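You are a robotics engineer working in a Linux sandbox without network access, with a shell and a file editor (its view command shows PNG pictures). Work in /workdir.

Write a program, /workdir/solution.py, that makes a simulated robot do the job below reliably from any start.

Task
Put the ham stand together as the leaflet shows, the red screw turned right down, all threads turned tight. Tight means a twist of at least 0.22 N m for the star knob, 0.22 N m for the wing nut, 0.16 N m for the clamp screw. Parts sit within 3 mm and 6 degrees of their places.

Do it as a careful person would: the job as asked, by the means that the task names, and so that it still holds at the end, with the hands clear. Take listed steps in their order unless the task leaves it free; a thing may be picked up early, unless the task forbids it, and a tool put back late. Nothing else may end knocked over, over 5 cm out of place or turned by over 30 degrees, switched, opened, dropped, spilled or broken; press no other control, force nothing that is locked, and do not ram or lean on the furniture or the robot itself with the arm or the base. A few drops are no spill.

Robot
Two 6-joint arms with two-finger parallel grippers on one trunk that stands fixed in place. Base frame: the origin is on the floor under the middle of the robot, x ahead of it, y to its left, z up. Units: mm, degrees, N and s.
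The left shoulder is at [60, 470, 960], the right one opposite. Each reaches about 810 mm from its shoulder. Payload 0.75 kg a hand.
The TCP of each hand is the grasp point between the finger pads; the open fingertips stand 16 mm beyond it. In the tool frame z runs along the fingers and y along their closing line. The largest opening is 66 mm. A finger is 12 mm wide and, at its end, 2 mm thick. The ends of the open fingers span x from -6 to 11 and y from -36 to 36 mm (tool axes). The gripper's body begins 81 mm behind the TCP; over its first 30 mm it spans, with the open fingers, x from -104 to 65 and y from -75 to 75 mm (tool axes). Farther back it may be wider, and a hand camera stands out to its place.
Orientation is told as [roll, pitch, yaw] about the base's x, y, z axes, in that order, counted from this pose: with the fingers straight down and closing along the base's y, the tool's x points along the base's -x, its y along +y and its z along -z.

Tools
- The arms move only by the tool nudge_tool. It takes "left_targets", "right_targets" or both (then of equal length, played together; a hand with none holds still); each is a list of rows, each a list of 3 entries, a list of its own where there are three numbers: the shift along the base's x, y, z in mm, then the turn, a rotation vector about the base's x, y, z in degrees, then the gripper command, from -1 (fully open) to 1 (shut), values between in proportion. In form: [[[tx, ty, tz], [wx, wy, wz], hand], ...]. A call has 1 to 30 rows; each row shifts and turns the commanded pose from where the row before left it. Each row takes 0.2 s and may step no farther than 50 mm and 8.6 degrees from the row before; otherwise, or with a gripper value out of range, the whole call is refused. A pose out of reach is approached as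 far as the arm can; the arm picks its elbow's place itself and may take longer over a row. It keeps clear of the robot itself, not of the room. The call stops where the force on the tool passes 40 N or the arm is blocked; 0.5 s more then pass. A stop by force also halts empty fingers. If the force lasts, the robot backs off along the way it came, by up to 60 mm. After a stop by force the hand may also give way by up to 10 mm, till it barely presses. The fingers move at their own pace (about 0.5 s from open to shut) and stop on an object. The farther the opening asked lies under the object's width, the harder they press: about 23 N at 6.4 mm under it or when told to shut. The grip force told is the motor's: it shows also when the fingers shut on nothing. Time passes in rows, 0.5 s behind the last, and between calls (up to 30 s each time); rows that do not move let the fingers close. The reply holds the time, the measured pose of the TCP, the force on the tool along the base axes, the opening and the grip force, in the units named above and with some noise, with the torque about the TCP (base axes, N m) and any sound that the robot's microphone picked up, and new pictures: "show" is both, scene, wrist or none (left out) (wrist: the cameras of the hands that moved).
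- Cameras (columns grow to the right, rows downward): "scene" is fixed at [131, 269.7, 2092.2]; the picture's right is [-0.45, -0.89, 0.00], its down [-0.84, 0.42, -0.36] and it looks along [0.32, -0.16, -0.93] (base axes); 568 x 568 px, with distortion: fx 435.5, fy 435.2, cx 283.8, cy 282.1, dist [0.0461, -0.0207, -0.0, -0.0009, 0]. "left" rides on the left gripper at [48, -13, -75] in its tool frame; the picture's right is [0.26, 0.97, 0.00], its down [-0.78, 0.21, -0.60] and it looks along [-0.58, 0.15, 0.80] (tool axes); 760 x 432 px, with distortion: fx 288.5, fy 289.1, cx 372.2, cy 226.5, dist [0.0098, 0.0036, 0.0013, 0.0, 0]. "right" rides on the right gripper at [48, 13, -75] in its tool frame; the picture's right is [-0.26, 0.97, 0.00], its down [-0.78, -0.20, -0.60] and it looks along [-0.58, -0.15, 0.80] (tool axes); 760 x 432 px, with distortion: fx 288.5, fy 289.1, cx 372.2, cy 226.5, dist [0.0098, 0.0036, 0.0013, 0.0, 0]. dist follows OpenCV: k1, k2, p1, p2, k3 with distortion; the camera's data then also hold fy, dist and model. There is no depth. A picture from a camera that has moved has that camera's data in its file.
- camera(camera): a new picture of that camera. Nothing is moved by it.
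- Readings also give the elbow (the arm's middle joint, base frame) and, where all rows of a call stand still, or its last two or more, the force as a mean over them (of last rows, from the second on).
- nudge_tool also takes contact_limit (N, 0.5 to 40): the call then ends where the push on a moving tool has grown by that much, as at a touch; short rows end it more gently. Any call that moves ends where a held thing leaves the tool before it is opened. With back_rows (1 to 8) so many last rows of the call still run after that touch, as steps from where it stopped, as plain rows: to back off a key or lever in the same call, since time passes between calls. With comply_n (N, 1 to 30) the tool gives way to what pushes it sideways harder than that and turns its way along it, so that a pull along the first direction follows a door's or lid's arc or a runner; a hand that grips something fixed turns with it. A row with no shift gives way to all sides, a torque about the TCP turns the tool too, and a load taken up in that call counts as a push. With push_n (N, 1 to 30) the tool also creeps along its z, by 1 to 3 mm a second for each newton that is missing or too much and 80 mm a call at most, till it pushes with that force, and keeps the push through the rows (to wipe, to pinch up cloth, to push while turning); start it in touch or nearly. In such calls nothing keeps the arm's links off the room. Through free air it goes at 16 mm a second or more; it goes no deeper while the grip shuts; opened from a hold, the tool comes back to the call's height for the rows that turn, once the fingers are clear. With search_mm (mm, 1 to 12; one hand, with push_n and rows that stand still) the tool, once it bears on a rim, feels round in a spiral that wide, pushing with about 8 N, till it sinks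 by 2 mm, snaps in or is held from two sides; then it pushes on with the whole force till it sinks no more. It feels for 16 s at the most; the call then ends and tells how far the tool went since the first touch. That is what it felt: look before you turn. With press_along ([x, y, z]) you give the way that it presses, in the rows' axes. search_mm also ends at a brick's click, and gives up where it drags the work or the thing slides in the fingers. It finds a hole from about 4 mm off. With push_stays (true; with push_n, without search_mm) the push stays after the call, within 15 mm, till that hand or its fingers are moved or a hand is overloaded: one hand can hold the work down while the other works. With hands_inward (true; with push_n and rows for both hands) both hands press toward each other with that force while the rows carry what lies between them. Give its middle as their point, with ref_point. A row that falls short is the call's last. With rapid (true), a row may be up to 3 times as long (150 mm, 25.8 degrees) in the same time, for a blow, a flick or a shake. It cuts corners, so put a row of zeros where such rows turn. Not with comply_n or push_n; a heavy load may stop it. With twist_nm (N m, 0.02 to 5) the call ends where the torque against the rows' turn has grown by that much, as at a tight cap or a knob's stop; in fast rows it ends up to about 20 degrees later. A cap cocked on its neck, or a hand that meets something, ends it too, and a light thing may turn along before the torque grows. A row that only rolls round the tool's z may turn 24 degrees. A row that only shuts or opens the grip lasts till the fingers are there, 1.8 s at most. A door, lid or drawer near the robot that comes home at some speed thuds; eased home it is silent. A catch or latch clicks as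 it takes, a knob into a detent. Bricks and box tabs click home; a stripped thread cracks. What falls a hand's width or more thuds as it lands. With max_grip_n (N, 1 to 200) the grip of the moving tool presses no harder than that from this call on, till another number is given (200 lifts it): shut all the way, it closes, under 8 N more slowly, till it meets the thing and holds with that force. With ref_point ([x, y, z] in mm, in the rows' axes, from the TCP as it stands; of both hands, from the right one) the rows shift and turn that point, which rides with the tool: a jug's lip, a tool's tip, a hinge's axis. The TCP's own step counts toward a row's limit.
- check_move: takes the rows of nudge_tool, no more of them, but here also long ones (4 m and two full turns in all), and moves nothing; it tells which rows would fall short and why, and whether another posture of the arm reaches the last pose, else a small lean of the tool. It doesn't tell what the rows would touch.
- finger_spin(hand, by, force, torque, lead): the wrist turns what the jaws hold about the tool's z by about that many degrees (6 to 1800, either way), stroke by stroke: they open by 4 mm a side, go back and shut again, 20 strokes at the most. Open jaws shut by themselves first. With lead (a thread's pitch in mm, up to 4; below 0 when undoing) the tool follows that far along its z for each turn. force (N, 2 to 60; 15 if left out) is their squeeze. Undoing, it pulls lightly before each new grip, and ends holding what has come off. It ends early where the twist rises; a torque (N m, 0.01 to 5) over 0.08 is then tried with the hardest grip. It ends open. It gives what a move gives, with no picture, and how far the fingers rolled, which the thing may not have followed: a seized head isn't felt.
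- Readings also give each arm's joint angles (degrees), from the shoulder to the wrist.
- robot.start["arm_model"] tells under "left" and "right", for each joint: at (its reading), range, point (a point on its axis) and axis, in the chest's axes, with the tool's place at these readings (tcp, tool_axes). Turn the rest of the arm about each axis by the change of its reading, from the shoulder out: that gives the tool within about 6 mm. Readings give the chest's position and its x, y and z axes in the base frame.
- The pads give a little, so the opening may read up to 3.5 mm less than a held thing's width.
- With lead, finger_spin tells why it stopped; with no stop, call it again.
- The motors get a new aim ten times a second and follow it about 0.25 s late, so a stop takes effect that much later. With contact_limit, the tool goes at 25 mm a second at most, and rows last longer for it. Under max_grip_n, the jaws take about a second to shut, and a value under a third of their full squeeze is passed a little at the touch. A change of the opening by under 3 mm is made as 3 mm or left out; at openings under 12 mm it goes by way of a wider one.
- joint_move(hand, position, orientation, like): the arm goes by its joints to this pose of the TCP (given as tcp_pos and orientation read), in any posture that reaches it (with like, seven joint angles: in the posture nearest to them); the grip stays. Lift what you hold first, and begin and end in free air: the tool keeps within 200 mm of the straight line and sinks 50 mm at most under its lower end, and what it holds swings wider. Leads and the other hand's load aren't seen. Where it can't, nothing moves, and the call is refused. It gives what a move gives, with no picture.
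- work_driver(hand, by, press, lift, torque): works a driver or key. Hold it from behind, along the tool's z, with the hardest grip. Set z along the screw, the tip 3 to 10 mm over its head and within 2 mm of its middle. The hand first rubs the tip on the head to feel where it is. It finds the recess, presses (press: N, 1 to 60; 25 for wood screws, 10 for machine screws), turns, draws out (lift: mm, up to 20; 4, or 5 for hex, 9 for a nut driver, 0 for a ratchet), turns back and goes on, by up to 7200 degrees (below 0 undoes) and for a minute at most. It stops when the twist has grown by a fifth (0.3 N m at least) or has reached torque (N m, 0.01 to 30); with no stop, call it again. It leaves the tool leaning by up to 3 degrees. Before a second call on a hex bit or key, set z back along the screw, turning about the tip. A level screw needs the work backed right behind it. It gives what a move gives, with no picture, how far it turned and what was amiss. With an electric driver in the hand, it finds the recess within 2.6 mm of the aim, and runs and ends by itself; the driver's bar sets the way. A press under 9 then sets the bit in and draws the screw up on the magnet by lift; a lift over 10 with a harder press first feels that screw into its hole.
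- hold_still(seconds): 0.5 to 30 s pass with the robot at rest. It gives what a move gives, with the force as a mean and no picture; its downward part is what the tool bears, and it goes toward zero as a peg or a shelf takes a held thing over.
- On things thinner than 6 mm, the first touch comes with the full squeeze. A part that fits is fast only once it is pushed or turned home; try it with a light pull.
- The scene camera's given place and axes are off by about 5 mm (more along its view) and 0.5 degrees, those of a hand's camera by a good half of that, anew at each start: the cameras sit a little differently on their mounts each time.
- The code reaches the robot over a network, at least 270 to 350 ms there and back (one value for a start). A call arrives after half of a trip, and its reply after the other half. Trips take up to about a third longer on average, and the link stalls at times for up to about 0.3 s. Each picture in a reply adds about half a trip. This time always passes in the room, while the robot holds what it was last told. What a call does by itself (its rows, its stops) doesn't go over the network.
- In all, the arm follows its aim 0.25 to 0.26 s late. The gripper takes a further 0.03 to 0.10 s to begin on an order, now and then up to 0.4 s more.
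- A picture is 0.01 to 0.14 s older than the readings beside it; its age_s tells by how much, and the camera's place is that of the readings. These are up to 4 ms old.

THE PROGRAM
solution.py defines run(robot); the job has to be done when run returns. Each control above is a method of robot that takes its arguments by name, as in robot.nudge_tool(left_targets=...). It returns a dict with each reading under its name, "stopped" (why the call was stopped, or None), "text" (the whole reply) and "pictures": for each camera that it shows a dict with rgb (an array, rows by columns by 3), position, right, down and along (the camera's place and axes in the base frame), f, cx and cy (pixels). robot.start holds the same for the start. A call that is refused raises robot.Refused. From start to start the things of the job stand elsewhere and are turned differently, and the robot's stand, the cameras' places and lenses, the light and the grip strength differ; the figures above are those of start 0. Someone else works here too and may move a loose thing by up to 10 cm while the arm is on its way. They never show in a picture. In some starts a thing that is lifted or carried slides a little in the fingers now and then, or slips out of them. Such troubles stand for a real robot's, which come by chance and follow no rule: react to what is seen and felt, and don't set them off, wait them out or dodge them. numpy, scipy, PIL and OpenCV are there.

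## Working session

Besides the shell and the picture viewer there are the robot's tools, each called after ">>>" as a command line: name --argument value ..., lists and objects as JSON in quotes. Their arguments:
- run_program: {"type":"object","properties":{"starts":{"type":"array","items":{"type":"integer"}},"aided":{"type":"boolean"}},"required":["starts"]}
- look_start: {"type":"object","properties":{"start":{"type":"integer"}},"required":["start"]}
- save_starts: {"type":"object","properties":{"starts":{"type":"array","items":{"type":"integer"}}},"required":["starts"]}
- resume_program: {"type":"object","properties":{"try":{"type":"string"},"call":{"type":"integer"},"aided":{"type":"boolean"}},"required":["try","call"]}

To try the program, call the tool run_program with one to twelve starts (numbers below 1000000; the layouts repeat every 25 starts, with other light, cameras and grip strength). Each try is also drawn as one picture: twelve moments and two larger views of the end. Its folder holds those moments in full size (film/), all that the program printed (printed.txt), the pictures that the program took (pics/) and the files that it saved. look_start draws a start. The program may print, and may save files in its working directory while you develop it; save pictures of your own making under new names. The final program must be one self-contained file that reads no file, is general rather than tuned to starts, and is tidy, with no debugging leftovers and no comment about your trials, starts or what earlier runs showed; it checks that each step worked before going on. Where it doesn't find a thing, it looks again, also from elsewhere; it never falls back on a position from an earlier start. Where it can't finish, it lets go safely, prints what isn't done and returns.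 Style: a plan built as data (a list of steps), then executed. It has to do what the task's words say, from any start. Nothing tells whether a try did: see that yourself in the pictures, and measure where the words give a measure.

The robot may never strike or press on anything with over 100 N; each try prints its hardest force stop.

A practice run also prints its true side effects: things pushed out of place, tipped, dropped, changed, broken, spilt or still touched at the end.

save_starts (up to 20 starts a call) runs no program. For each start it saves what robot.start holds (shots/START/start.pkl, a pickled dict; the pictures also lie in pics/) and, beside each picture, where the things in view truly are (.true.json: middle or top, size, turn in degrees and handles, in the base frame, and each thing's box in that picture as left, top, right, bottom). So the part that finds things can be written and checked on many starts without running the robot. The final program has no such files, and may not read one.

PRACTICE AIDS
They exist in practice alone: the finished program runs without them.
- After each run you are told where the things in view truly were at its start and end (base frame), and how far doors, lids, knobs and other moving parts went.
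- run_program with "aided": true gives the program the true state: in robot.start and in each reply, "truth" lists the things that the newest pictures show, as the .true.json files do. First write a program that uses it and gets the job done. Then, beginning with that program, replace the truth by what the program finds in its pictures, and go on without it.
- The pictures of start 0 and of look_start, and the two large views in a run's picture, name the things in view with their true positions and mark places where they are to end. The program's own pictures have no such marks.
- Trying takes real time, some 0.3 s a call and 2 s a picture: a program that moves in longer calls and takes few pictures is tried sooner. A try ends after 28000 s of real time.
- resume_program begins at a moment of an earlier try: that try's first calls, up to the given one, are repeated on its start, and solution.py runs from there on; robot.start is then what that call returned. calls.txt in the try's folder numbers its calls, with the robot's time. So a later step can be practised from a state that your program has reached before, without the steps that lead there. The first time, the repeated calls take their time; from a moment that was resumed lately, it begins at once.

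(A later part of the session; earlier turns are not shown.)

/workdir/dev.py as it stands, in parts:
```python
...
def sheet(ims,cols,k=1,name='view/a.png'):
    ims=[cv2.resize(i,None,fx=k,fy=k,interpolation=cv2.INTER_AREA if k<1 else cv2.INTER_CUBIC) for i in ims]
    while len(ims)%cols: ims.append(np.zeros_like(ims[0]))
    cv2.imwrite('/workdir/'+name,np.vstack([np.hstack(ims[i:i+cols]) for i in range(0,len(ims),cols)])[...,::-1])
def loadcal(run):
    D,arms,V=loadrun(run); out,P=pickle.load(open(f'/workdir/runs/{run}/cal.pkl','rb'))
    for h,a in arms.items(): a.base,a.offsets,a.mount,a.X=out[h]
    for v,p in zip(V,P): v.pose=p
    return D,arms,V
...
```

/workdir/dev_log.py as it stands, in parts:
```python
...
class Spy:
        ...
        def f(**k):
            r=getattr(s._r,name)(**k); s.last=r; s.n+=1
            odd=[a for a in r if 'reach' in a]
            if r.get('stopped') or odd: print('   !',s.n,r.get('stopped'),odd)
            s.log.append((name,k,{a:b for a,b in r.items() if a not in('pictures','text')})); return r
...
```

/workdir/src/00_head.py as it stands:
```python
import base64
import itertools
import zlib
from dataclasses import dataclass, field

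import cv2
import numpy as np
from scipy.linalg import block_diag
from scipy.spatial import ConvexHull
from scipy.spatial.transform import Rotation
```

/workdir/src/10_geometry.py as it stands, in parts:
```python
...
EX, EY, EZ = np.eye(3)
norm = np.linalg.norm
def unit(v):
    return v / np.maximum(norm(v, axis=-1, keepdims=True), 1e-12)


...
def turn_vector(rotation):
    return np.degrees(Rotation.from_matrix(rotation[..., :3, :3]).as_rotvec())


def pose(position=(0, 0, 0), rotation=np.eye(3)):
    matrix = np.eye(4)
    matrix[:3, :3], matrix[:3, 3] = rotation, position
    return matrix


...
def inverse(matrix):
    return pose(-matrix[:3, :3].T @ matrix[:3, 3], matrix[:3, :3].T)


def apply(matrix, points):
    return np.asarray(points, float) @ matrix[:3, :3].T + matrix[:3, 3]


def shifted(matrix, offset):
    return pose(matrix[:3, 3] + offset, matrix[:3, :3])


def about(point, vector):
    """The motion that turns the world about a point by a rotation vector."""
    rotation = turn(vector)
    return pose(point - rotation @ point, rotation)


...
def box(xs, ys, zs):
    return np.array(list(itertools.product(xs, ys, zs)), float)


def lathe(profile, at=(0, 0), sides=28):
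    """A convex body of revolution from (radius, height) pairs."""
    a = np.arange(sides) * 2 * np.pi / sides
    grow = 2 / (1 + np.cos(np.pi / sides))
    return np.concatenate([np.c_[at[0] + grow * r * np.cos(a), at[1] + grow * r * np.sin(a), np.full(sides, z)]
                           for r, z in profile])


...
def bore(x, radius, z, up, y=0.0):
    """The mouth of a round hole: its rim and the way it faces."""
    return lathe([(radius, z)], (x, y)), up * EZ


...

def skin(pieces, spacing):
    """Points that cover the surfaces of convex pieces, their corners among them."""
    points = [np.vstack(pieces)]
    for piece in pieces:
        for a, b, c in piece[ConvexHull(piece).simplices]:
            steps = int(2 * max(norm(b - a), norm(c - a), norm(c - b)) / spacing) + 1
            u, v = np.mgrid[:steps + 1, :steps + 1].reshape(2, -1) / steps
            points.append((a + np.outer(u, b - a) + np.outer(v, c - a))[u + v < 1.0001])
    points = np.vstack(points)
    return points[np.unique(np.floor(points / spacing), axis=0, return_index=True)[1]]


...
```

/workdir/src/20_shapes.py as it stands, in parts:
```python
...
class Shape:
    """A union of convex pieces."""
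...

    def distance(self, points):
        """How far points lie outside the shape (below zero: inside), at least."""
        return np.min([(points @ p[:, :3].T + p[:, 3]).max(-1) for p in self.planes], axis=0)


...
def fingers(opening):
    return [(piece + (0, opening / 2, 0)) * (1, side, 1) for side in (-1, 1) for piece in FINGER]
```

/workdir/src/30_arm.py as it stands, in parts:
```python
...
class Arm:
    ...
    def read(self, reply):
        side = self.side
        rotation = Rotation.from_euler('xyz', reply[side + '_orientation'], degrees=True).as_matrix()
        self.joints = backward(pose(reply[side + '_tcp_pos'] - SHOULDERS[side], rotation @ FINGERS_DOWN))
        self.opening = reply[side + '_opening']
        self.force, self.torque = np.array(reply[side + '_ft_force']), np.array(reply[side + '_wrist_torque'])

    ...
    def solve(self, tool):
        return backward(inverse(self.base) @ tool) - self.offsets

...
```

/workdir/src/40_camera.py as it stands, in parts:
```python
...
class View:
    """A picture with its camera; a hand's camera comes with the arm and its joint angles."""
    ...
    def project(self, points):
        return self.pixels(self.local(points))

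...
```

```bash
cd /workdir; cat src/40_camera.py src/60_routes.py e3.py dev.py dev_log.py calall.py build.py
```

```text
# ---------------------------------------------------------------------------------------------
# Pictures, and the calibration of an arm from the pictures of its own camera.
# ---------------------------------------------------------------------------------------------
def picture_pose(picture):
    left, _, right = np.linalg.svd(np.c_[picture['right'], picture['down'], picture['along']])
    return pose(picture['position'], left @ right)


class View:
    """A picture with its camera; a hand's camera comes with the arm and its joint angles."""

    def __init__(self, picture, arm=None, joints=None):
        self.rgb, self.arm, self.joints = picture['rgb'], arm, joints
        self.size = np.array(self.rgb.shape[1::-1])
        self.focus = np.array([picture['f'], picture.get('fy', picture['f'])])
        self.centre = np.array([picture['cx'], picture['cy']])
        self.dist = np.array(picture.get('dist', np.zeros(5)), float)
        self.opening = arm.opening if arm else 0.0
        self.pose = arm.place(joints) @ arm.mount if arm else picture_pose(picture)
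        self.labels = None

    def local(self, points):
        return (points - self.pose[:3, 3]) @ self.pose[:3, :3]

    def pixels(self, local):
        flat = np.clip(local[..., :2] / np.maximum(local[..., 2:], 1.0), -30, 30)
        k1, k2, p1, p2, k3 = self.dist
        near = np.clip(flat, -1.6, 1.6)
        r = np.minimum(np.sum(flat ** 2, -1, keepdims=True), 2.6)
        bent = flat * (1 + r * (k1 + r * (k2 + r * k3))) + 2 * near * (near @ (p2, p1))[..., None] + r * (p2, p1)
        return bent * self.focus + self.centre

    def project(self, points):
        return self.pixels(self.local(points))

    def flat(self, pixels):
        """Where pixels lie on the plane at depth one."""
        matrix = np.array([[self.focus[0], 0, self.centre[0]], [0, self.focus[1], self.centre[1]], [0, 0, 1]])
        return cv2.undistortPoints(np.array(pixels, float).reshape(-1, 1, 2), matrix, self.dist).reshape(-1, 2)

    def rays(self, pixels):
        flat = self.flat(pixels)
        return unit(np.c_[flat, np.ones(len(flat))] @ self.pose[:3, :3].T)

    def blind(self, margin=1.0):
        """The pixels that the hand's own fingers may cover."""
        mask = np.zeros(self.size[::-1], np.uint8)
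        for piece in fingers(self.opening) if self.arm else []:
            local = apply(inverse(self.arm.mount), piece)
            grown = local[:, None] + margin * box((-1, 1), (-1, 1), (0,))
            cv2.fillConvexPoly(mask, cv2.convexHull(self.pixels(grown.reshape(-1, 3)).round().astype(np.int32)), 1)
        return mask


def feature_tracks(views):
    """Spots that three or more views share: for each sighting its view, its spot and its flat position."""
    sift, found, groups = cv2.SIFT_create(2000, contrastThreshold=0.02), [], {}
    for view in views:
        keys, marks = sift.detectAndCompute(cv2.cvtColor(view.rgb, cv2.COLOR_RGB2GRAY), 1 - view.blind(4.0))
        found.append((view.flat([np.subtract(key.pt, 0.25) for key in keys]), np.sqrt(marks / marks.sum(1)[:, None])))

    def root(item):
        while groups.setdefault(item, item) != item:
            item = groups[item]
        return item

    for i, j in itertools.combinations(range(len(views)), 2):
        likeness = found[i][1] @ found[j][1].T
        own, other, back = np.arange(len(likeness)), likeness.argmax(1), likeness.argmax(0)
        best = likeness[own, other]
        likeness[own, other] = 0
        sure = (1 - best < 0.64 * (1 - likeness.max(1))) & (back[other] == own)
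        if sure.sum() < 20:
            continue
        own, other = own[sure], other[sure]
        _, fits = cv2.findEssentialMat(found[i][0][own], found[j][0][other], np.eye(3), cv2.RANSAC, 0.999, 0.0035)
        if fits is not None and fits.sum() >= 18:
            for a, b in zip(own[fits[:, 0] > 0], other[fits[:, 0] > 0]):
                groups[root((i, a))] = root((j, b))
    tracks = {}
    for item in list(groups):
        tracks.setdefault(root(item), []).append(item)
    tracks = [track for track in tracks.values() if 3 <= len(track) == len({view for view, _ in track})]
    sightings = [(view, spot, found[view][0][key]) for spot, track in enumerate(tracks) for view, key in track]
    return [np.array(column) for column in zip(*sightings)]


def summed(index, values, count):
    total = np.zeros((count,) + values.shape[1:])
    np.add.at(total, index, values)
    return total


def calibrate(arm, views):
    """Fits the joint offsets and the camera's mount so that the views agree; returns the spots that they share."""
    seen_in, spot, flat = feature_tracks(views)
    count, spots, joints = len(views), spot.max() + 1, np.array([view.joints for view in views])
    spread = np.r_[0.01, [1.5] * 4, 4, [3] * 3, [0.35] * 3, np.tile([0.2] * 3 + [0.04] * 3, count)]
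    state = np.zeros(len(spread))

    def cameras(values):
        mount = arm.given_mount @ pose(values[6:9], turn(values[9:12]))
        poses, slack = arm.base @ forward(joints + values[:6]) @ mount, values[12:].reshape(-1, 6)
        poses[:, :3, 3] += slack[:, :3]
        poses[:, :3, :3] = Rotation.from_rotvec(slack[:, 3:], degrees=True).as_matrix() @ poses[:, :3, :3]
        return poses, mount

    for scale in (30, 20, 12, 8, 5, 3, 2, 1.5, 1, 1, 0.7, 0.7, 0.7, 0.7):
        poses = cameras(state)[0]
        origin, axes = poses[seen_in, :3, 3], poses[seen_in, :3, :3]
        if scale > 1:
            ray = unit(np.einsum('nij,nj->ni', axes, np.c_[flat, np.ones(len(flat))]))
            across = np.eye(3) - ray[:, :, None] * ray[:, None]
            firmness = summed(spot, across, spots) + 1e-9 * np.eye(3)
            points = np.linalg.solve(firmness, summed(spot, across @ origin[..., None], spots))[..., 0]
        offset = points[spot] - origin
        local = np.einsum('nji,nj->ni', axes, offset)
        depth = np.maximum(local[:, 2:], 1)
        sound = (np.linalg.eigvalsh(firmness)[:, 0] > 0.003) & (summed(spot, depth[:, 0] < 30, spots) == 0)
        error = (local[:, :2] / depth - flat) * views[0].focus[0]
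        weight = (sound[spot] / (1 + np.sum(error ** 2, 1) / scale ** 2) ** 1.5 / (0.5 * scale) ** 2)[:, None, None]
        by_point = np.concatenate([np.tile(np.eye(2), (len(flat), 1, 1)), (-local[:, :2] / depth)[..., None]], 2)
        by_point = views[0].focus[0] / depth[..., None] * by_point @ np.swapaxes(axes, 1, 2)
        by_camera = np.concatenate([-by_point, np.radians(by_point @ cross_matrix(offset))], 2)
        point_t, camera_t = weight * np.swapaxes(by_point, 1, 2), weight * np.swapaxes(by_camera, 1, 2)
        point_inverse = np.linalg.inv(summed(spot, point_t @ by_point, spots) + 1e-5 * np.eye(3))
        point_pull = summed(spot, point_t @ error[..., None], spots)
        mixed = np.zeros((spots, count, 6, 3))
        mixed[spot, seen_in] = camera_t @ by_point
        mixed = mixed.reshape(spots, -1, 3)
        reduced = mixed @ point_inverse
        normal = block_diag(*summed(seen_in, camera_t @ by_camera, count)) - np.tensordot(reduced, mixed, ((0, 2), (0, 2)))
        pull = summed(seen_in, camera_t @ error[..., None], count).ravel() - (reduced @ point_pull).sum(0)[:, 0]
        moved = [cameras(state + 0.01 * step)[0] for step in np.eye(12, len(state))]
        chain = np.column_stack([np.c_[(m - poses)[:, :3, 3], turn_vector(m @ np.linalg.inv(poses))].ravel() * 100
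                                 for m in moved] + [np.eye(6 * count)])
        step = -np.linalg.solve(chain.T @ normal @ chain + np.diag(spread ** -2), chain.T @ pull + state / spread ** 2)
        state += step
        points -= (point_inverse @ (point_pull + (chain @ step @ mixed)[..., None]))[..., 0]
    poses, arm.mount = cameras(state)
    arm.offsets = state[:6]
    for view, camera in zip(views, poses):
        view.pose = camera
    return points[sound & (summed(spot, norm(error, axis=1) < 1.2, spots) >= 3)]


def level(arm, views, points):
    """Turns and shifts the arm's base so that the counter, on which most of the spots lie, is the plane z = 0."""
    points = points[(abs(points[:, 2]) < 40) & (abs(points[:, 0] - 50) < 200)]
    terms, rng = np.c_[points[:, :2], np.ones(len(points))], np.random.default_rng(0)
    guesses = [np.linalg.lstsq(terms[some], points[some, 2], rcond=None)[0]
               for some in rng.integers(len(points), size=(400, 3))]
    plane = max(guesses, key=lambda guess: np.sum(abs(terms @ guess - points[:, 2]) < 0.8))
    for scale in (1, 0.7, 0.5, 0.5):
        weight = 1 / (1 + ((terms @ plane - points[:, 2]) / scale) ** 2)
        plane = np.linalg.lstsq(terms * weight[:, None], points[:, 2] * weight, rcond=None)[0]
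    rebase(arm, views, pose(rotation=turn(swing(np.r_[-plane[:2], 1], EZ))) @ pose(-plane[2] * EZ))


def rebase(arm, views, motion):
    arm.base = motion @ arm.base
    for view in views:
        view.pose = motion @ view.pose


# ---------------------------------------------------------------------------------------------
# Ways through the room, and places to look from.
# ---------------------------------------------------------------------------------------------
class Trouble(Exception):
    """A step did not come out as it should."""


def between(start, stop):
    count = int(max(norm((forward(stop) - forward(start))[:3, 3]) / 8, norm(stop - start) / 3)) + 2
    return np.linspace(start, stop, count)


def route(arm, relief, goal, points):
    """Postures that lead from the arm's to the goal, with room for the hand and these points (tool frame)."""
    ends = np.array([arm.joints, goal])
    end_room, tools = relief.room_for(arm, ends, points), arm.place(ends)

    def lifted(tool, lift, back=0.0):
        inward = unit((arm.base[:3, 3] - tool[:3, 3]) * (1, 1, 0))
        return np.clip(arm.solve(shifted(tool, lift * EZ + back * inward)), JOINT_LOW, JOINT_HIGH)

    def passable(start, stop):
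        path = between(start, stop)
        away = norm(arm.place(path)[:, None, :3, 3] - tools[:, :3, 3], axis=-1)
        wanted = np.minimum((np.minimum(end_room - 1.2, 0.6 * end_room) + 0.1 * away).min(1), 14)
        return np.all(relief.room_for(arm, path, points) >= wanted)

    steps = [(0, 0), (30, 0), (70, 0), (120, 0), (120, 50), (180, 0), (180, 80), (250, 40), (250, 130)]
    exits, entries = ([stop for stop in [end] + [lifted(tool, *step) for step in steps[1:]] if passable(end, stop)]
                      for end, tool in zip(ends, tools))
    middle = arm.place(ends.mean(0))
    detours = [[]] + [[lifted(middle, max(height - middle[2, 3], 0), back)]
                      for height, back in ((180, 0), (270, 30), (320, 120), (320, 220))]
    options = [[ends[0], a, *via, b, goal] for a in exits for via in detours for b in entries]
    for stops in sorted(options, key=lambda option: norm(np.diff(option, axis=0) * (2, 2, 2, 1, 1, 1), axis=1).sum()):
        if all(passable(a, b) for a, b in zip(stops[1:-2], stops[2:-1])):
            return [b for a, b in zip(stops, stops[1:]) if norm(b - a) > 1e-6] or [goal]
    raise Trouble('the %s arm finds no free way' % arm.side)


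def lookouts(arm, relief, target, distances, points):
    """Postures in which the hand's camera has a clear sight of a point: joint angles, camera poses and room."""
    bearing, tilt, distance, row = np.array(list(itertools.product(
        np.arange(-180, 180, 15), (-15, 0, 15, 30, 45, 60), distances, (-0.5, -0.25, 0.0)))).T
    rotation, mount = aim(bearing, tilt), arm.mount
    sight = rotation @ mount[:3, :3] @ unit(np.c_[0 * row, row, 1 + 0 * row])[..., None]
    tools = np.tile(np.eye(4), (len(row), 1, 1))
    tools[:, :3, :3], tools[:, :3, 3] = rotation, target - sight[..., 0] * distance[:, None] - rotation @ mount[:3, 3]
    joints = arm.solve(tools)
    joints = joints[(leeway(joints) > 0) & (sight[:, 2, 0] < -0.25)]
    eyes = (arm.place(joints) @ mount)[:, :3, 3]
    line = eyes[:, None] + (target - eyes)[:, None] * np.linspace(0, 0.8, 30)[:, None]
    joints = joints[(line[..., 2] > relief.height(line)).all(1)]
    room = relief.room_for(arm, joints, points)
    return joints[room > 8], arm.place(joints[room > 8]) @ mount, room[room > 8]
def survey_stops(arm):
    s=1 if arm.side=='left' else -1; out=[]
    for x,y,db,tilt in [(120,560,0,10),(-40,520,35,-10),(-20,380,-30,-10),(130,400,20,20),(110,250,-35,25),(-30,250,25,0),(40,150,10,25),(0,60,-15,20),(30,-20,15,40),(-20,130,-40,30),(60,330,-60,15),(60,450,55,25)]:
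        t=np.array([x,s*y,0.]); b=heading(t-arm.base[:3,3])+s*db
        for more in range(0,60,5):
            R=aim(b,tilt+more); sight=R@arm.mount[:3,:3]@unit(np.array([0,-.42,1])); h=(275 if y>330 else 330)-more*1.5
            T=pose(t+sight*h/sight[2]-R@arm.mount[:3,3],R); q=arm.solve(T)
            if leeway(q)>0 and ROOM.room_for(arm,q[None],finger_skin(66))[0]>13: out.append(q); break
    return out
def run(robot):
    global ROOM
    robot=Spy(robot); lay,W=layout_of(robot.start); rng=np.random.default_rng(int(robot.start['pictures']['left']['rgb'].sum()))
    arms=[Arm(robot,h) for h in SHOULDERS]; shots=[]; things={}
    def note(r):
        for t in r.get('truth',[]): things[(t['name'],)+tuple(np.round(np.array(t['centre'])/5))]=t
    def snap(a,kind):
        v=a.look(); r=robot.last; note(r); name=f'v{len(shots):03d}.png'; cv2.imwrite(name,v.rgb[...,::-1])
        shots.append(dict(file=name,side=a.side,kind=kind,opening=a.opening,pic={k:x for k,x in r['pictures'][a.side].items() if k!='rgb'},truth=r.get('truth'),joints=v.joints))
    def scene():
        r=robot.camera(camera='scene'); note(r); p=r['pictures']['scene']; name=f'v{len(shots):03d}.png'; cv2.imwrite(name,p['rgb'][...,::-1])
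        shots.append(dict(file=name,side='scene',kind='scene',pic={k:x for k,x in p.items() if k!='rgb'},truth=r.get('truth')))
    note(robot.start); ground=Relief(WORKPLACE+BOARD.pieces+[lathe([(14,0),(14,216)],(x,ROD_Y)) for x in(-48,48)]+POSTS.pieces)
    ROOM=Relief([box((-130,232),(200,600),(0,100)),box((-130,232),(-660,-50),(0,85))],ground); scene()
    for a in arms:
        a.base=shifted(a.base,-W); a.slide(shifted(a.tool,[0,0,50]),30)
    for a in arms: a.home=backward(pose([190,0,200],aim(0,0)))+[60 if a.side=='left' else -60,0,0,0,0,0]; a.travel([a.home])
    scene(); snap(arms[0],'home'); snap(arms[1],'home')
    for x,y,b in [(0,430,0),(0,300,0),(60,400,90),(-50,350,60),(100,330,-30),(50,500,-90),(-60,480,-60),(0,230,-60)]:
        a=arms[0]; q=a.solve(pose([(x+W[0]-131)*.66+131-W[0],(y+W[1]-270)*.66+270-W[1],260],aim(b,10)))
        if leeway(q)>0 and len({k[0] for k in things})<12: a.travel(route(a,ROOM,q,finger_skin(66))); scene()
    for a in arms:
        st=survey_stops(a); print(a.side,len(st))
        for q in st:
            try: a.travel(route(a,ROOM,q,finger_skin(66))); snap(a,'survey')
            except Trouble as e: print(e)
        a.travel(route(a,ROOM,a.home,finger_skin(66)))
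    def solid(t):
        c=np.array(t['centre'])-W; sz=np.array(t['size'])/2
        if t['tilt']==0: return apply(pose(c,turn([0,0,t['yaw']])),box(*[(-v-3,v+3) for v in sz]))
        return lathe([(norm(sz)+3,0),(norm(sz)+3,t['foot_top_z'][1]-897)],c[:2])
    ROOM=Relief([solid(t) for t in things.values() if t['name'] in KIND],ground); print(lay,W,len(things),{t['name'] for t in things.values()}-set(KIND))
    for a in arms:
        s=1 if a.side=='left' else -1
        P=[np.array(t['centre'])-W for t in things.values() if t['name'] in KIND]; P=[p for p in P if s*p[1]>0]
        P+=[np.array(t['centre'])-W for t in things.values() if s<0 and t['name'] in('wing nut','clamp screw')]
        P+=[np.array(p) for p in ([(48,152,200),(-48,152,200),(0,152,60)] if s>0 else [(44,-148,45),(0,-60,32)])]
        for p in sorted(P,key=lambda p:-s*p[1]):
            w=rng.choice([66,66,50,rng.uniform(10,45)]); Q,C,room=lookouts(a,ROOM,p+rng.normal(0,8,3),[rng.uniform(115,170),rng.uniform(150,220)],np.vstack([finger_skin(66),finger_skin(w)]))
            Q=Q[room>14]
            if not len(Q): continue
            q=Q[np.argmin(norm(Q-a.joints,axis=1)*rng.uniform(.25,1,len(Q))+30*rng.random(len(Q)))]
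            try: rt=route(a,ROOM,q,np.vstack([finger_skin(a.opening),finger_skin(w)]))
            except Trouble as e: print(e); continue
            a.width=w; a.travel(rt); snap(a,'close')
        a.travel(route(a,ROOM,a.home,finger_skin(66)))
    start={k:v for k,v in robot.start.items() if k!='pictures'}; start['pictures']={c:{k:x for k,x in p.items() if k!='rgb'} for c,p in robot.start['pictures'].items()}
    pickle.dump(dict(start=start,layout=lay,W=W,shots=shots,things=list(things.values())),open('data.pkl','wb')); print('cpu',time.process_time())
import glob,sys
for f in sorted(glob.glob('/workdir/src/*.py'))+['/workdir/dev_log.py']: exec(compile(open(f).read(),f,'exec'))
class Fake:
    def __init__(s,start): s.start=start
def loadrun(run):
    D=pickle.load(open(f'/workdir/runs/{run}/data.pkl','rb')); arms={h:Arm(Fake(D['start']),h) for h in SHOULDERS}; V=[]
    for a in arms.values(): a.base=shifted(a.base,-D['W'])
    for s in D['shots']:
        p=dict(s['pic'],rgb=cv2.imread(f'/workdir/runs/{run}/'+s['file'])[...,::-1].copy())
        if s['side']=='scene': v=View(p); v.pose=shifted(v.pose,-D['W'])
        else: a=arms[s['side']]; a.opening=s['opening']; v=View(p,a,s['joints'])
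        v.shot=s; V.append(v)
    return D,arms,V
def sheet(ims,cols,k=1,name='view/a.png'):
    ims=[cv2.resize(i,None,fx=k,fy=k,interpolation=cv2.INTER_AREA if k<1 else cv2.INTER_CUBIC) for i in ims]
    while len(ims)%cols: ims.append(np.zeros_like(ims[0]))
    cv2.imwrite('/workdir/'+name,np.vstack([np.hstack(ims[i:i+cols]) for i in range(0,len(ims),cols)])[...,::-1])
def loadcal(run):
    D,arms,V=loadrun(run); out,P=pickle.load(open(f'/workdir/runs/{run}/cal.pkl','rb'))
    for h,a in arms.items(): a.base,a.offsets,a.mount,a.X=out[h]
    for v,p in zip(V,P): v.pose=p
    return D,arms,V
def rect(v,o,u,w,W,H,k=4,gain=1.2,grid=10):
    a,b=np.meshgrid((np.arange(int(W*k))+.5)/k-W/2,H/2-(np.arange(int(H*k))+.5)/k)
    uv=v.project(np.array(o)+a[...,None]*np.array(u)+b[...,None]*np.array(w)).astype('f')
    im=cv2.remap(v.rgb,uv[...,0],uv[...,1],cv2.INTER_CUBIC); im=(255*np.clip(im/255*gain,0,1)**.8).astype(np.uint8); ov=im.copy()
    for t in range(-900,901,grid) if grid else []:
        X_=int((t+W/2)*k); Y_=int((H/2-t)*k); col=(255,0,0) if t==0 else (0,255,255)
        cv2.line(ov,(X_,0),(X_,im.shape[0]),col,1); cv2.line(ov,(0,Y_),(im.shape[1],Y_),col,1)
    return cv2.addWeighted(im,.75,ov,.25,0)

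import pickle,time,json,os
np.set_printoptions(suppress=True,linewidth=200,precision=2)
class Spy:
    """records what the robot is told and answers"""
    def __init__(s,robot): s._r=robot; s.start=robot.start; s.Refused=robot.Refused; s.log=[]; s.last=robot.start; s.n=0
    def __getattr__(s,name):
        def f(**k):
            r=getattr(s._r,name)(**k); s.last=r; s.n+=1
            odd=[a for a in r if 'reach' in a]
            if r.get('stopped') or odd: print('   !',s.n,r.get('stopped'),odd)
            s.log.append((name,k,{a:b for a,b in r.items() if a not in('pictures','text')})); return r
        return f
def layout_of(start):
    """board centre in the base frame, from the aided truth"""
    for s in range(25):
        T=json.load(open(f'/workdir/shots/{s}/pics/000_scene.true.json'))['things']
        if sum(any(norm(np.subtract(t['centre'],u['centre']))<3 for u in start['truth']) for t in T)>9: return s,np.r_[np.array(json.load(open('/workdir/boards.json'))[str(s)])+[2,-2],900]
KIND={'column foot ring':'ring','turned column':'column','spacer sleeve':'sleeve','steady pin':'pin','notched yoke':'yoke','clamp bar':'bar','cradle foot':'foot','ham cradle':'cradle','drip dish':'dish','star knob':'knob','wing nut':'nut','clamp screw':'screw'}
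from dev import *
for f in sorted(glob.glob('runs/01[0-2]*/data.pkl')):
    run=f.split('/')[1]
    if os.path.exists(f'runs/{run}/cal.pkl'): continue
    D,arms,V=loadrun(run); out={}
    for h,a in arms.items():
        S=[v for v in V if v.arm is a and v.shot['kind']!='home']; X=calibrate(a,S); level(a,S,X); out[h]=(a.base,a.offsets,a.mount,X)
    pickle.dump((out,[v.pose for v in V]),open(f'runs/{run}/cal.pkl','wb')); print(run,[np.r_[o[1][1:],(o[2]-arms[h].given_mount)[:3,3],turn_vector(o[0])[:2],o[0][2,3]-60] for h,o in out.items()],flush=True)
import sys,glob
fs=[f for a in sys.argv[1:] for f in sorted(glob.glob(a))]
open('solution.py','w').write(''.join(open(f).read() for f in fs)); print(fs)
```

View /workdir/start0/pics/000_scene.png

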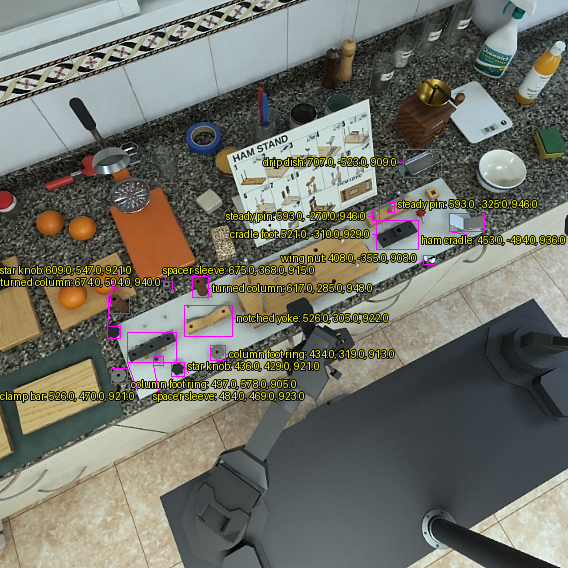

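```bash
cd /workdir; rm -f view/*.png; cat > t.py <<'E'
from dev import *
D,arms,V=loadcal('011_start25')
print([(i,v.shot['side'][0],v.shot['kind'][0]) for i,v in enumerate(V)])
ims=[v.rgb for v in V if v.arm]
sheet(ims[2:50:2],4,.5)
E
python t.py; cat dims.py | head -60
```

```text
[(0, 's', 's'), (1, 's', 's'), (2, 'l', 'h'), (3, 'r', 'h'), (4, 's', 's'), (5, 's', 's'), (6, 's', 's'), (7, 's', 's'), (8, 's', 's'), (9, 's', 's'), (10, 'l', 's'), (11, 'l', 's'), (12, 'l', 's'), (13, 'l', 's'), (14, 'l', 's'), (15, 'l', 's'), (16, 'l', 's'), (17, 'l', 's'), (18, 'l', 's'), (19, 'l', 's'), (20, 'l', 's'), (21, 'l', 's'), (22, 'r', 's'), (23, 'r', 's'), (24, 'r', 's'), (25, 'r', 's'), (26, 'r', 's'), (27, 'r', 's'), (28, 'r', 's'), (29, 'r', 's'), (30, 'r', 's'), (31, 'r', 's'), (32, 'r', 's'), (33, 'r', 's'), (34, 'l', 'c'), (35, 'l', 'c'), (36, 'l', 'c'), (37, 'l', 'c'), (38, 'l', 'c'), (39, 'l', 'c'), (40, 'l', 'c'), (41, 'l', 'c'), (42, 'l', 'c'), (43, 'l', 'c'), (44, 'l', 'c'), (45, 'l', 'c'), (46, 'l', 'c'), (47, 'r', 'c'), (48, 'r', 'c'), (49, 'r', 'c'), (50, 'r', 'c'), (51, 'r', 'c'), (52, 'r', 'c'), (53, 'r', 'c'), (54, 'r', 'c'), (55, 'r', 'c'), (56, 'r', 'c'), (57, 'r', 'c'), (58, 'r', 'c'), (59, 'r', 'c')]
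from meas import *
V0=V
exec(open('src/00_head.py').read()+open('src/10_geometry.py').read())
from scipy.ndimage import map_coordinates
np.set_printoptions(suppress=True,linewidth=200,precision=2)
FM={c:cv2.erode(m,np.ones((9,9))) for c,m in fmask(P).items()}
IM=[cv2.GaussianBlur(np.sqrt(v['rgb'].astype('f')/255),(0,0),.7) for v in V]
def samples(pieces,rims,T,i,step=3):
    v=V[i]; W=[apply(T,p) for p in pieces]; off=np.cumsum([0]+[len(p) for p in pieces+[r for r,n in rims]])
    if min(((w-v['position'])@v['along']).min() for w in W)<25: return None
    U=[project(v,w) for w in W]; out=[]; H=[]
    if max(abs(u).max() for u in U)>2500: return None
    for k,u in enumerate(U):
        h=cv2.convexHull(u.astype('f'),returnPoints=False)[:,0]; H.append(u[h])
        for a,b in zip(h,np.roll(h,-1)):
            n=int(np.linalg.norm(u[a]-u[b])/step+np.random.rand())
            out+=[(off[k]+a,off[k]+b,(j+.5)/n,k) for j in range(n)]
    for k,(r,nn) in enumerate(rims):
        w=apply(T,r)
        if unit(v['position']-w.mean(0))@(T[:3,:3]@nn)>.3: out+=[(off[len(W)+k]+a,off[len(W)+k]+(a+1)%len(r),t,-1) for a in range(len(r)) for t in ([.5] if len(r)>4 else np.linspace(.15,.85,10))]
    if not out: return None
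    S=np.array(out); A=apply(T,np.vstack(pieces+[r for r,n in rims])); a,b=A[S[:,0].astype(int)],A[S[:,1].astype(int)]
    X=a+(b-a)*S[:,2:3]; uv=project(v,X); t=unit(project(v,X+unit(b-a)*.1)-uv); n=np.c_[t[:,1],-t[:,0]]
    ok=(uv>8).all(1)&(uv<[750,423]).all(1); ok[ok]=FM[P[i][0]][uv[ok,1].astype(int),uv[ok,0].astype(int)]>0
    for j in np.nonzero(ok&(S[:,3]>=0))[0]:
        if any(cv2.pointPolygonTest(h.astype('f'),tuple(map(float,uv[j]+n[j]*1.5)),False)>0 for h in H): ok[j]=False
    return S[ok],uv[ok],n[ok]
def fitdims(fn,par,insts,views=None,far=330,ranges=(7,5,4,3,2,2),pw=1.,freepose=True):
    par=np.array(par,float); p0=par.copy(); insts=[T.copy() for T in insts]
    for it,rg in enumerate(ranges):
        pieces,rims=fn(par); obs=[]
        for m,T in enumerate(insts):
            for i in (views or range(55)):
                if cnt[i]<30 or np.linalg.norm(V[i]['position']-T[:3,3])>far: continue
                s=samples(pieces,rims,T,i)
                if s is None or len(s[0])<8: continue
                S,uv,n=s; d=np.arange(-rg-1,rg+1.01,.25); Q=uv[:,None]+n[:,None]*d[:,None]; tt=np.c_[-n[:,1],n[:,0]][:,None]
                prof=np.mean([cv2.remap(IM[i],(Q+tt*k)[...,0].astype('f'),(Q+tt*k)[...,1].astype('f'),cv2.INTER_CUBIC) for k in (-1.5,0,1.5)],0)
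                g=np.linalg.norm(prof[:,4:]-prof[:,:-4],axis=2); d=d[2:-2]; j=(g*np.exp(-.5*(d/rg)**2)).argmax(1)
                for _ in range(4):
                    j=np.clip(j,1,len(d)-2); r=np.arange(len(j)); j=j+np.stack([g[r,j-1],g[r,j],g[r,j+1]]).argmax(0)-1
                obs.append((m,i,S,uv+n*d[j][:,None],n,np.minimum(g[r,j]/.05,1)*(j>0)*(j<len(d)-1)))
        def res(x):
            pc,rm=fn(par+x[:len(par)]); A0=np.vstack(pc+[r for r,n in rm]); o=[]
            for m,i,S,q,n,w in obs:
                y=x[len(par)+6*m:][:6]; A=apply(shifted(about(insts[m][:3,3],y[3:])@insts[m],y[:3]),A0); a,b=A[S[:,0].astype(int)],A[S[:,1].astype(int)]
                o.append(((project(V[i],a+(b-a)*S[:,2:3])-q)*n).sum(1))
            return np.concatenate(o)
        N=len(par)+6*len(insts); r0=res(np.zeros(N)); J=np.array([(res(e*.01)-r0)/.01 for e in np.eye(N)]).T; w0=np.concatenate([o[5] for o in obs]); x=np.zeros(N)
        reg=np.r_[np.full(len(par),pw*(300 if it<1 else 3)),np.tile([1,1,1]+([.3]*3 if freepose else [1e5,1e5,.3]),len(insts))]
        for _ in range(6):
            w=w0/(1+((r0+J@x)/(rg/4))**2); x=-np.linalg.solve(J.T@(J*w[:,None])+np.diag(reg),J.T@(w*r0)+reg*np.r_[par-p0,np.zeros(N-len(par))])
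        par+=x[:len(par)]
        for m in range(len(insts)): y=x[len(par)+6*m:][:6]; insts[m]=shifted(about(insts[m][:3,3],y[3:])@insts[m],y[:3])
    print(fn.__name__,par,'n',len(r0),'med',np.median(abs(r0+J@x)).round(2),[(T[:3,3].round(1).tolist(),turn_vector(T).round(1).tolist()) for T in insts]); return par,insts
def overlay(fn,par,T,i,k=4,sz=100):
    pc,rm=fn(par); c=project(V[i],apply(T,np.vstack(pc)).mean(0))[0]; M=np.array([[k,0,(sz/2-c[0])*k],[0,k,(sz/2-c[1])*k]])
    im=cv2.warpAffine(np.clip(V[i]['rgb']*1.4,0,255).astype(np.uint8),M,(int(sz*k),int(sz*k)),flags=cv2.INTER_CUBIC); s=samples(pc,rm,T,i,2)
    if s is not None:
        for u in s[1]*k+M[:,2]: cv2.circle(im,(int(u[0]*8),int(u[1]*8)),8,(0,255,0),-1,cv2.LINE_AA,3)
```

View /workdir/view/a.png

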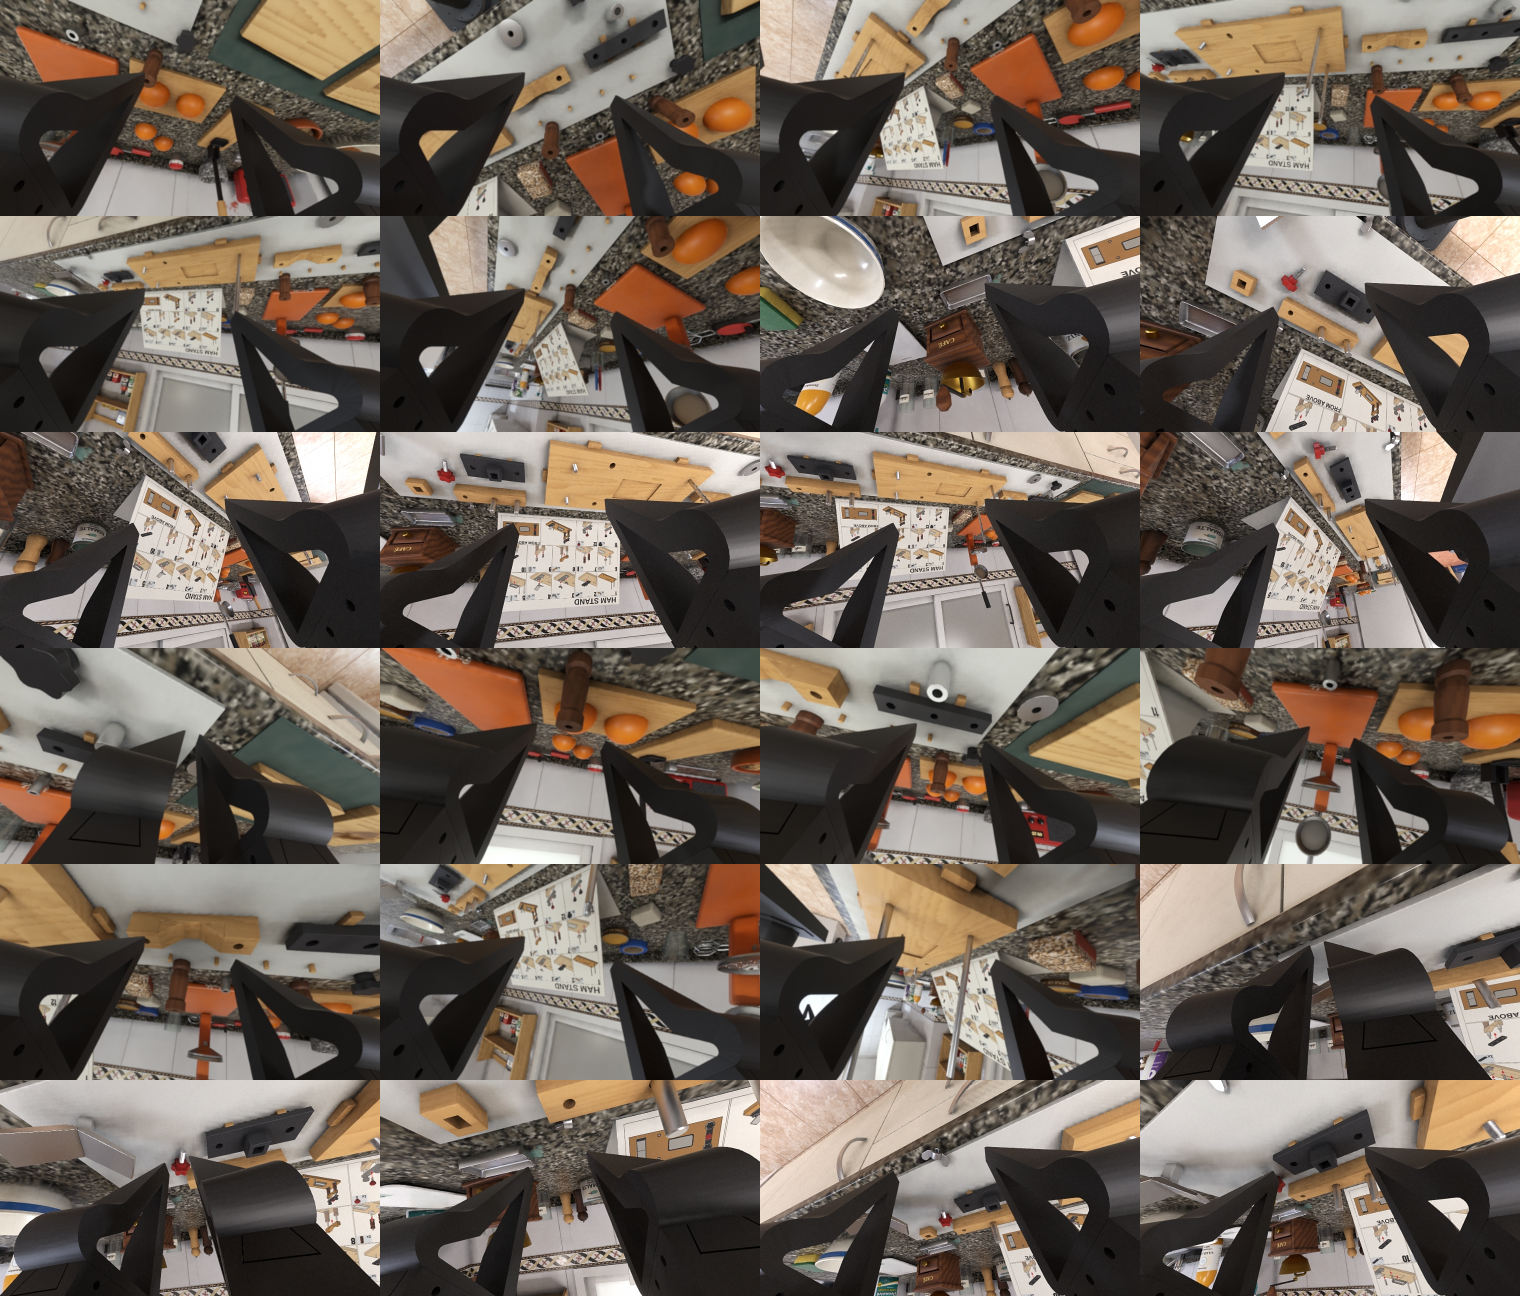

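```bash
cd /workdir; python - <<'E'
import re
p='src/10_geometry.py'; s=open(p).read()
s=s.replace('''def skin(pieces, spacing):''','''def edges_of(piece, spacing):
    """Short stretches of a convex piece's edges: the middle, the stretch and the two faces' planes of each."""
    hull, rows = ConvexHull(piece), []
    for face, k in itertools.product(range(len(hull.simplices)), range(3)):
        other = hull.neighbors[face, k]
        if other > face and hull.equations[face, :3] @ hull.equations[other, :3] < 0.99999:
            rows += [np.r_[row, hull.equations[face], hull.equations[other]]
                     for row in stretches(*piece[np.delete(hull.simplices[face], k)], spacing)]
    return np.array(rows)


def stretches(start, stop, spacing):
    count = int(norm(stop - start) / spacing) + 1
    return [np.r_[start + (stop - start) * (k + 0.5) / count, (stop - start) / count] for k in range(count)]


def skin(pieces, spacing):''')
open(p,'w').write(s)
p='src/20_shapes.py'; s=open(p).read()
s=s.replace('''    def distance(self, points):''','''    @cached_property
    def edges(self):
        return np.vstack([edges_of(piece, 1.5 + self.radius / 40) for piece in self.pieces])

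    @cached_property
    def rims(self):
        """Short stretches of the mouths' rims: the middle, the stretch, the way out of the hole and the way it faces."""
        rows = [np.r_[row, unit(row[:3] - rim.mean(0)), facing] for rim, facing in self.mouths
                for a, b in zip(rim, np.roll(rim, -1, 0)) for row in stretches(a, b, 2.5)]
        return np.reshape(rows, (-1, 12))

    def hit(self, origin, rays):
        """How far along each ray from one point the shape is met."""
        nearest = np.full(len(rays), np.inf)
        for planes in self.planes:
            slope = rays @ planes[:, :3].T
            reach = -(planes[:, :3] @ origin + planes[:, 3]) / np.where(abs(slope) < 1e-9, 1e-9, slope)
            enter, leave = np.where(slope < -1e-9, reach, 0).max(1), np.where(slope >= -1e-9, reach, np.inf).min(1)
            nearest = np.where(enter < leave, np.minimum(nearest, enter), nearest)
        return nearest

    def distance(self, points):''')
open(p,'w').write(s)
p='src/00_head.py'; s=open(p).read()
s=s.replace("from dataclasses import dataclass, field\n","from dataclasses import dataclass, field\nfrom functools import cached_property\n")
open(p,'w').write(s)
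E
cat > src/55_fit.py <<'E'


# ---------------------------------------------------------------------------------------------
# Fitting a shape's outline to pictures.
# ---------------------------------------------------------------------------------------------
def outline(shape, placement, view, blockers=()):
    """What a view should show of a shape's silhouette and rims: points, pixels, normals, lengths and which are rims."""
    eye = apply(inverse(placement), view.pose[:3, 3])
    edges, rims = shape.edges, shape.rims
    edges = edges[(edges[:, 6:9] @ eye + edges[:, 9] > 0) != (edges[:, 10:13] @ eye + edges[:, 13] > 0)]
    rims = rims[np.sum(unit(eye - rims[:, :3]) * rims[:, 9:], 1) > 0.35]
    points, stretch = np.vstack([edges[:, :3], rims[:, :3]]), np.vstack([edges[:, 3:6], rims[:, 3:6]])
    is_rim = np.arange(len(points)) >= len(edges)
    out = unit(np.cross(points - eye, stretch))
    out *= np.sign(np.sum(out * np.vstack([edges[:, 6:9] + edges[:, 10:13], rims[:, 6:9]]), 1))[:, None]
    distance = norm(points - eye, axis=1)
    own = shape.hit(eye, unit(points + out * (distance * ~is_rim / view.focus[0])[:, None] - eye))
    shown = np.where(is_rim, own > distance - 1, own == np.inf)
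    points, ahead, beside = (apply(placement, points[shown] + step) for step in (0, stretch[shown], out[shown]))
    is_rim, distance = is_rim[shown], distance[shown]
    pixels = view.project(points)
    along = view.project(ahead) - pixels
    normals = unit(along[:, ::-1] * (1, -1))
    normals *= np.sign(np.sum(normals * (view.project(beside) - pixels), 1))[:, None]
    shown = view.shows(points)
    for other, place in blockers:
        back = inverse(place)
        rays = unit(points - view.pose[:3, 3]) @ back[:3, :3].T
        shown &= other.hit(apply(back, view.pose[:3, 3]), rays) > distance - 2
    return points[shown], pixels[shown], normals[shown], norm(along, axis=1)[shown], is_rim[shown]


def refine(model, placement, views, spread, reaches=(10, 6, 4, 2.5, 2), blockers=(), axes=np.eye(3)):
    """Moves a model (shapes by kind) till its outline lies on the pictures'; spread says how far it may shift and turn
    along these axes. Returns the new placement, the share of the outline that fits and how firmly that is known."""
    start, middle = placement, next(iter(model.values())).middle
    prior = block_diag(axes, axes) @ np.diag(np.asarray(spread, float) ** -2) @ block_diag(axes, axes).T
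    share, normal = 0.0, prior
    for reach in reaches:
        centre, rows = apply(placement, middle), []
        for view, (kind, shape) in itertools.product(views, model.items()):
            others = [(other, placement) for other in model.values() if other is not shape]
            points, pixels, normals, length, is_rim = outline(shape, placement, view, list(blockers) + others)
            if len(points):
                offset, trust = view.border(kind, pixels, normals, is_rim, reach)
                local = view.local(points)
                pull = np.c_[normals, -np.sum(normals * local[:, :2], 1) / local[:, 2]] * view.focus[0] / local[:, 2:]
                pull = pull @ view.pose[:3, :3].T
                rows.append(np.c_[pull, np.radians(np.cross(points - centre, pull)), offset, trust, np.minimum(length, 6)])
        if not rows:
            break
        rows = np.vstack(rows)
        slope, (offset, trust, length) = rows[:, :6], rows[:, 6:].T
        gone = np.r_[centre - apply(start, middle), turn_vector(placement[:3, :3] @ start[:3, :3].T)]
        step = np.zeros(6)
        for scale in reach * np.array([1, 0.5, 0.3, 0.25]):
            weight = trust * length / 4 / (1 + ((offset - slope @ step) / scale) ** 2) / (reach / 2) ** 2
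            normal = slope.T @ (slope * weight[:, None]) + prior
            step = np.linalg.solve(normal, slope.T @ (weight * offset) - prior @ gone)
        placement = shifted(about(centre, step[3:]) @ placement, step[:3])
        share = np.average(trust / (1 + ((offset - slope @ step) / 1.2) ** 4), weights=length + 1e-9)
    return placement, share, np.linalg.inv(normal)
E
python - <<'E'
p='/workdir/src/40_camera.py'; s=open(p).read()
s=s.replace('''    def blind(self, margin=1.0):''','''    @cached_property
    def covered(self):
        return self.blind(1.5)

    def shows(self, points):
        """Which points lie in the picture and not behind the fingers."""
        local = self.local(points)
        pixels = self.pixels(local).round().astype(int)
        shown = (local[..., 2] > 20) & np.all((pixels > 2) & (pixels < self.size - 3), -1)
        shown[shown] = self.covered[pixels[shown][:, 1], pixels[shown][:, 0]] == 0
        return shown

    def blind(self, margin):''')
open(p,'w').write(s)
E
cat >> dev.py <<'E'
def grad_border(view,kind,uv,n,is_rim,rg):
    if not hasattr(view,'soft'): view.soft=cv2.GaussianBlur(np.sqrt(view.rgb.astype('f')/255),(0,0),.7)
    d=np.arange(-rg-1,rg+1.01,.25); Q=uv[:,None]+n[:,None]*d[:,None]; tt=np.c_[-n[:,1],n[:,0]][:,None]
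    prof=np.mean([cv2.remap(view.soft,(Q+tt*k)[...,0].astype('f'),(Q+tt*k)[...,1].astype('f'),cv2.INTER_CUBIC) for k in (-1.5,0,1.5)],0)
    g=np.linalg.norm(prof[:,4:]-prof[:,:-4],axis=2); d=d[2:-2]; j=(g*np.exp(-.5*(d/rg)**2)).argmax(1); r=np.arange(len(j))
    for _ in range(4): j=np.clip(j,1,len(d)-2); j=j+np.stack([g[r,j-1],g[r,j],g[r,j+1]]).argmax(0)-1
    return d[j],np.minimum(g[r,j]/.05,1)*(j>0)*(j<len(d)-1)
def draw(v,items,centre=None,sz=(100,100),k=3,gain=1.3):
    c=v.project(np.array(centre,float)) if centre is not None else np.array(sz)/2
    M=np.array([[k,0,(sz[0]/2-c[0])*k],[0,k,(sz[1]/2-c[1])*k]])
    im=cv2.warpAffine(np.clip(v.rgb*gain,0,255).astype(np.uint8),M,(int(sz[0]*k),int(sz[1]*k)),flags=cv2.INTER_CUBIC)
    for sh,T in items:
        o=outline(sh,T,v)
        for u,h in zip(o[1]*k+M[:,2],o[4]): cv2.circle(im,(int(u[0]*8),int(u[1]*8)),7,(255,0,255) if h else (0,255,0),-1,cv2.LINE_AA,3)
    return im
RUNS=sorted(f.split('/')[-2] for f in glob.glob('/workdir/runs/01[0-2]*/data.pkl'))
E
cat > t.py <<'E'
from dev import *
View.border=grad_border
slab=Shape([box((-75,75),(-200,200),(8,31))],[bore(x,6.6,31,1,-62) for x in(-55,55)]+[(np.array([(29,89.5,31),(-29,89.5,31),(-29,-23.5,31),(29,-23.5,31.)]),EZ)])
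posts=Shape([lathe([(4,31),(4,top)],(s*x,y),16) for s in(-1,1) for x,y,top in((48,155,206),(44,-145,53))])
ims=[]
for run in RUNS[:4]:
    D,arms,V=loadcal(run)
    for h,a in arms.items():
        S=[v for v in V if v.arm is a and v.shot['kind']!='home' and v.shows(np.array([[0,150,30.],[0,0,30],[0,-150,30]])).any()]
        t=time.time(); T,sh,C=refine({'board':slab,'post':posts},pose([0,-3,0]),S,[10,10,2,.3,.3,2],(24,16,12,8,6,4,3,2,2))
        print(run,h,len(S),T[:3,3],turn_vector(T),round(sh,2),round(time.time()-t,1))
        if run==RUNS[1]:
            S.sort(key=lambda v:-outline(slab,T,v)[3].sum())
            ims+=[draw(v,[(slab,T),(posts,T)],None,(760,300),1) for v in S[:4]]
sheet(ims,2)
E
rm -f view/*.png; python t.py
```

```text
010_start26 left 13 [ 0.51 -1.73  1.93] [0.01 0.05 0.04] 0.82 0.7
010_start26 right 13 [-5.34  5.68  2.27] [0.   0.08 0.96] 0.81 0.6
010_start38 left 12 [-4.53 -7.46  1.27] [-0.06 -0.11 -0.59] 0.82 0.7
010_start38 right 11 [-5.09  2.23  1.96] [-0.01  0.16  0.38] 0.8 0.6
011_start25 left 11 [-0.32 -4.77  1.66] [-0.12 -0.14 -0.11] 0.76 0.7
011_start25 right 10 [-5.14  0.28  1.91] [-0.03 -0.09  0.2 ] 0.8 0.6
011_start27 left 11 [ 1.69 -2.6   1.96] [-0.03 -0.06  0.05] 0.77 0.5
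011_start27 right 9 [-6.45  1.04  2.18] [-0.03  0.2   0.53] 0.83 0.5
```

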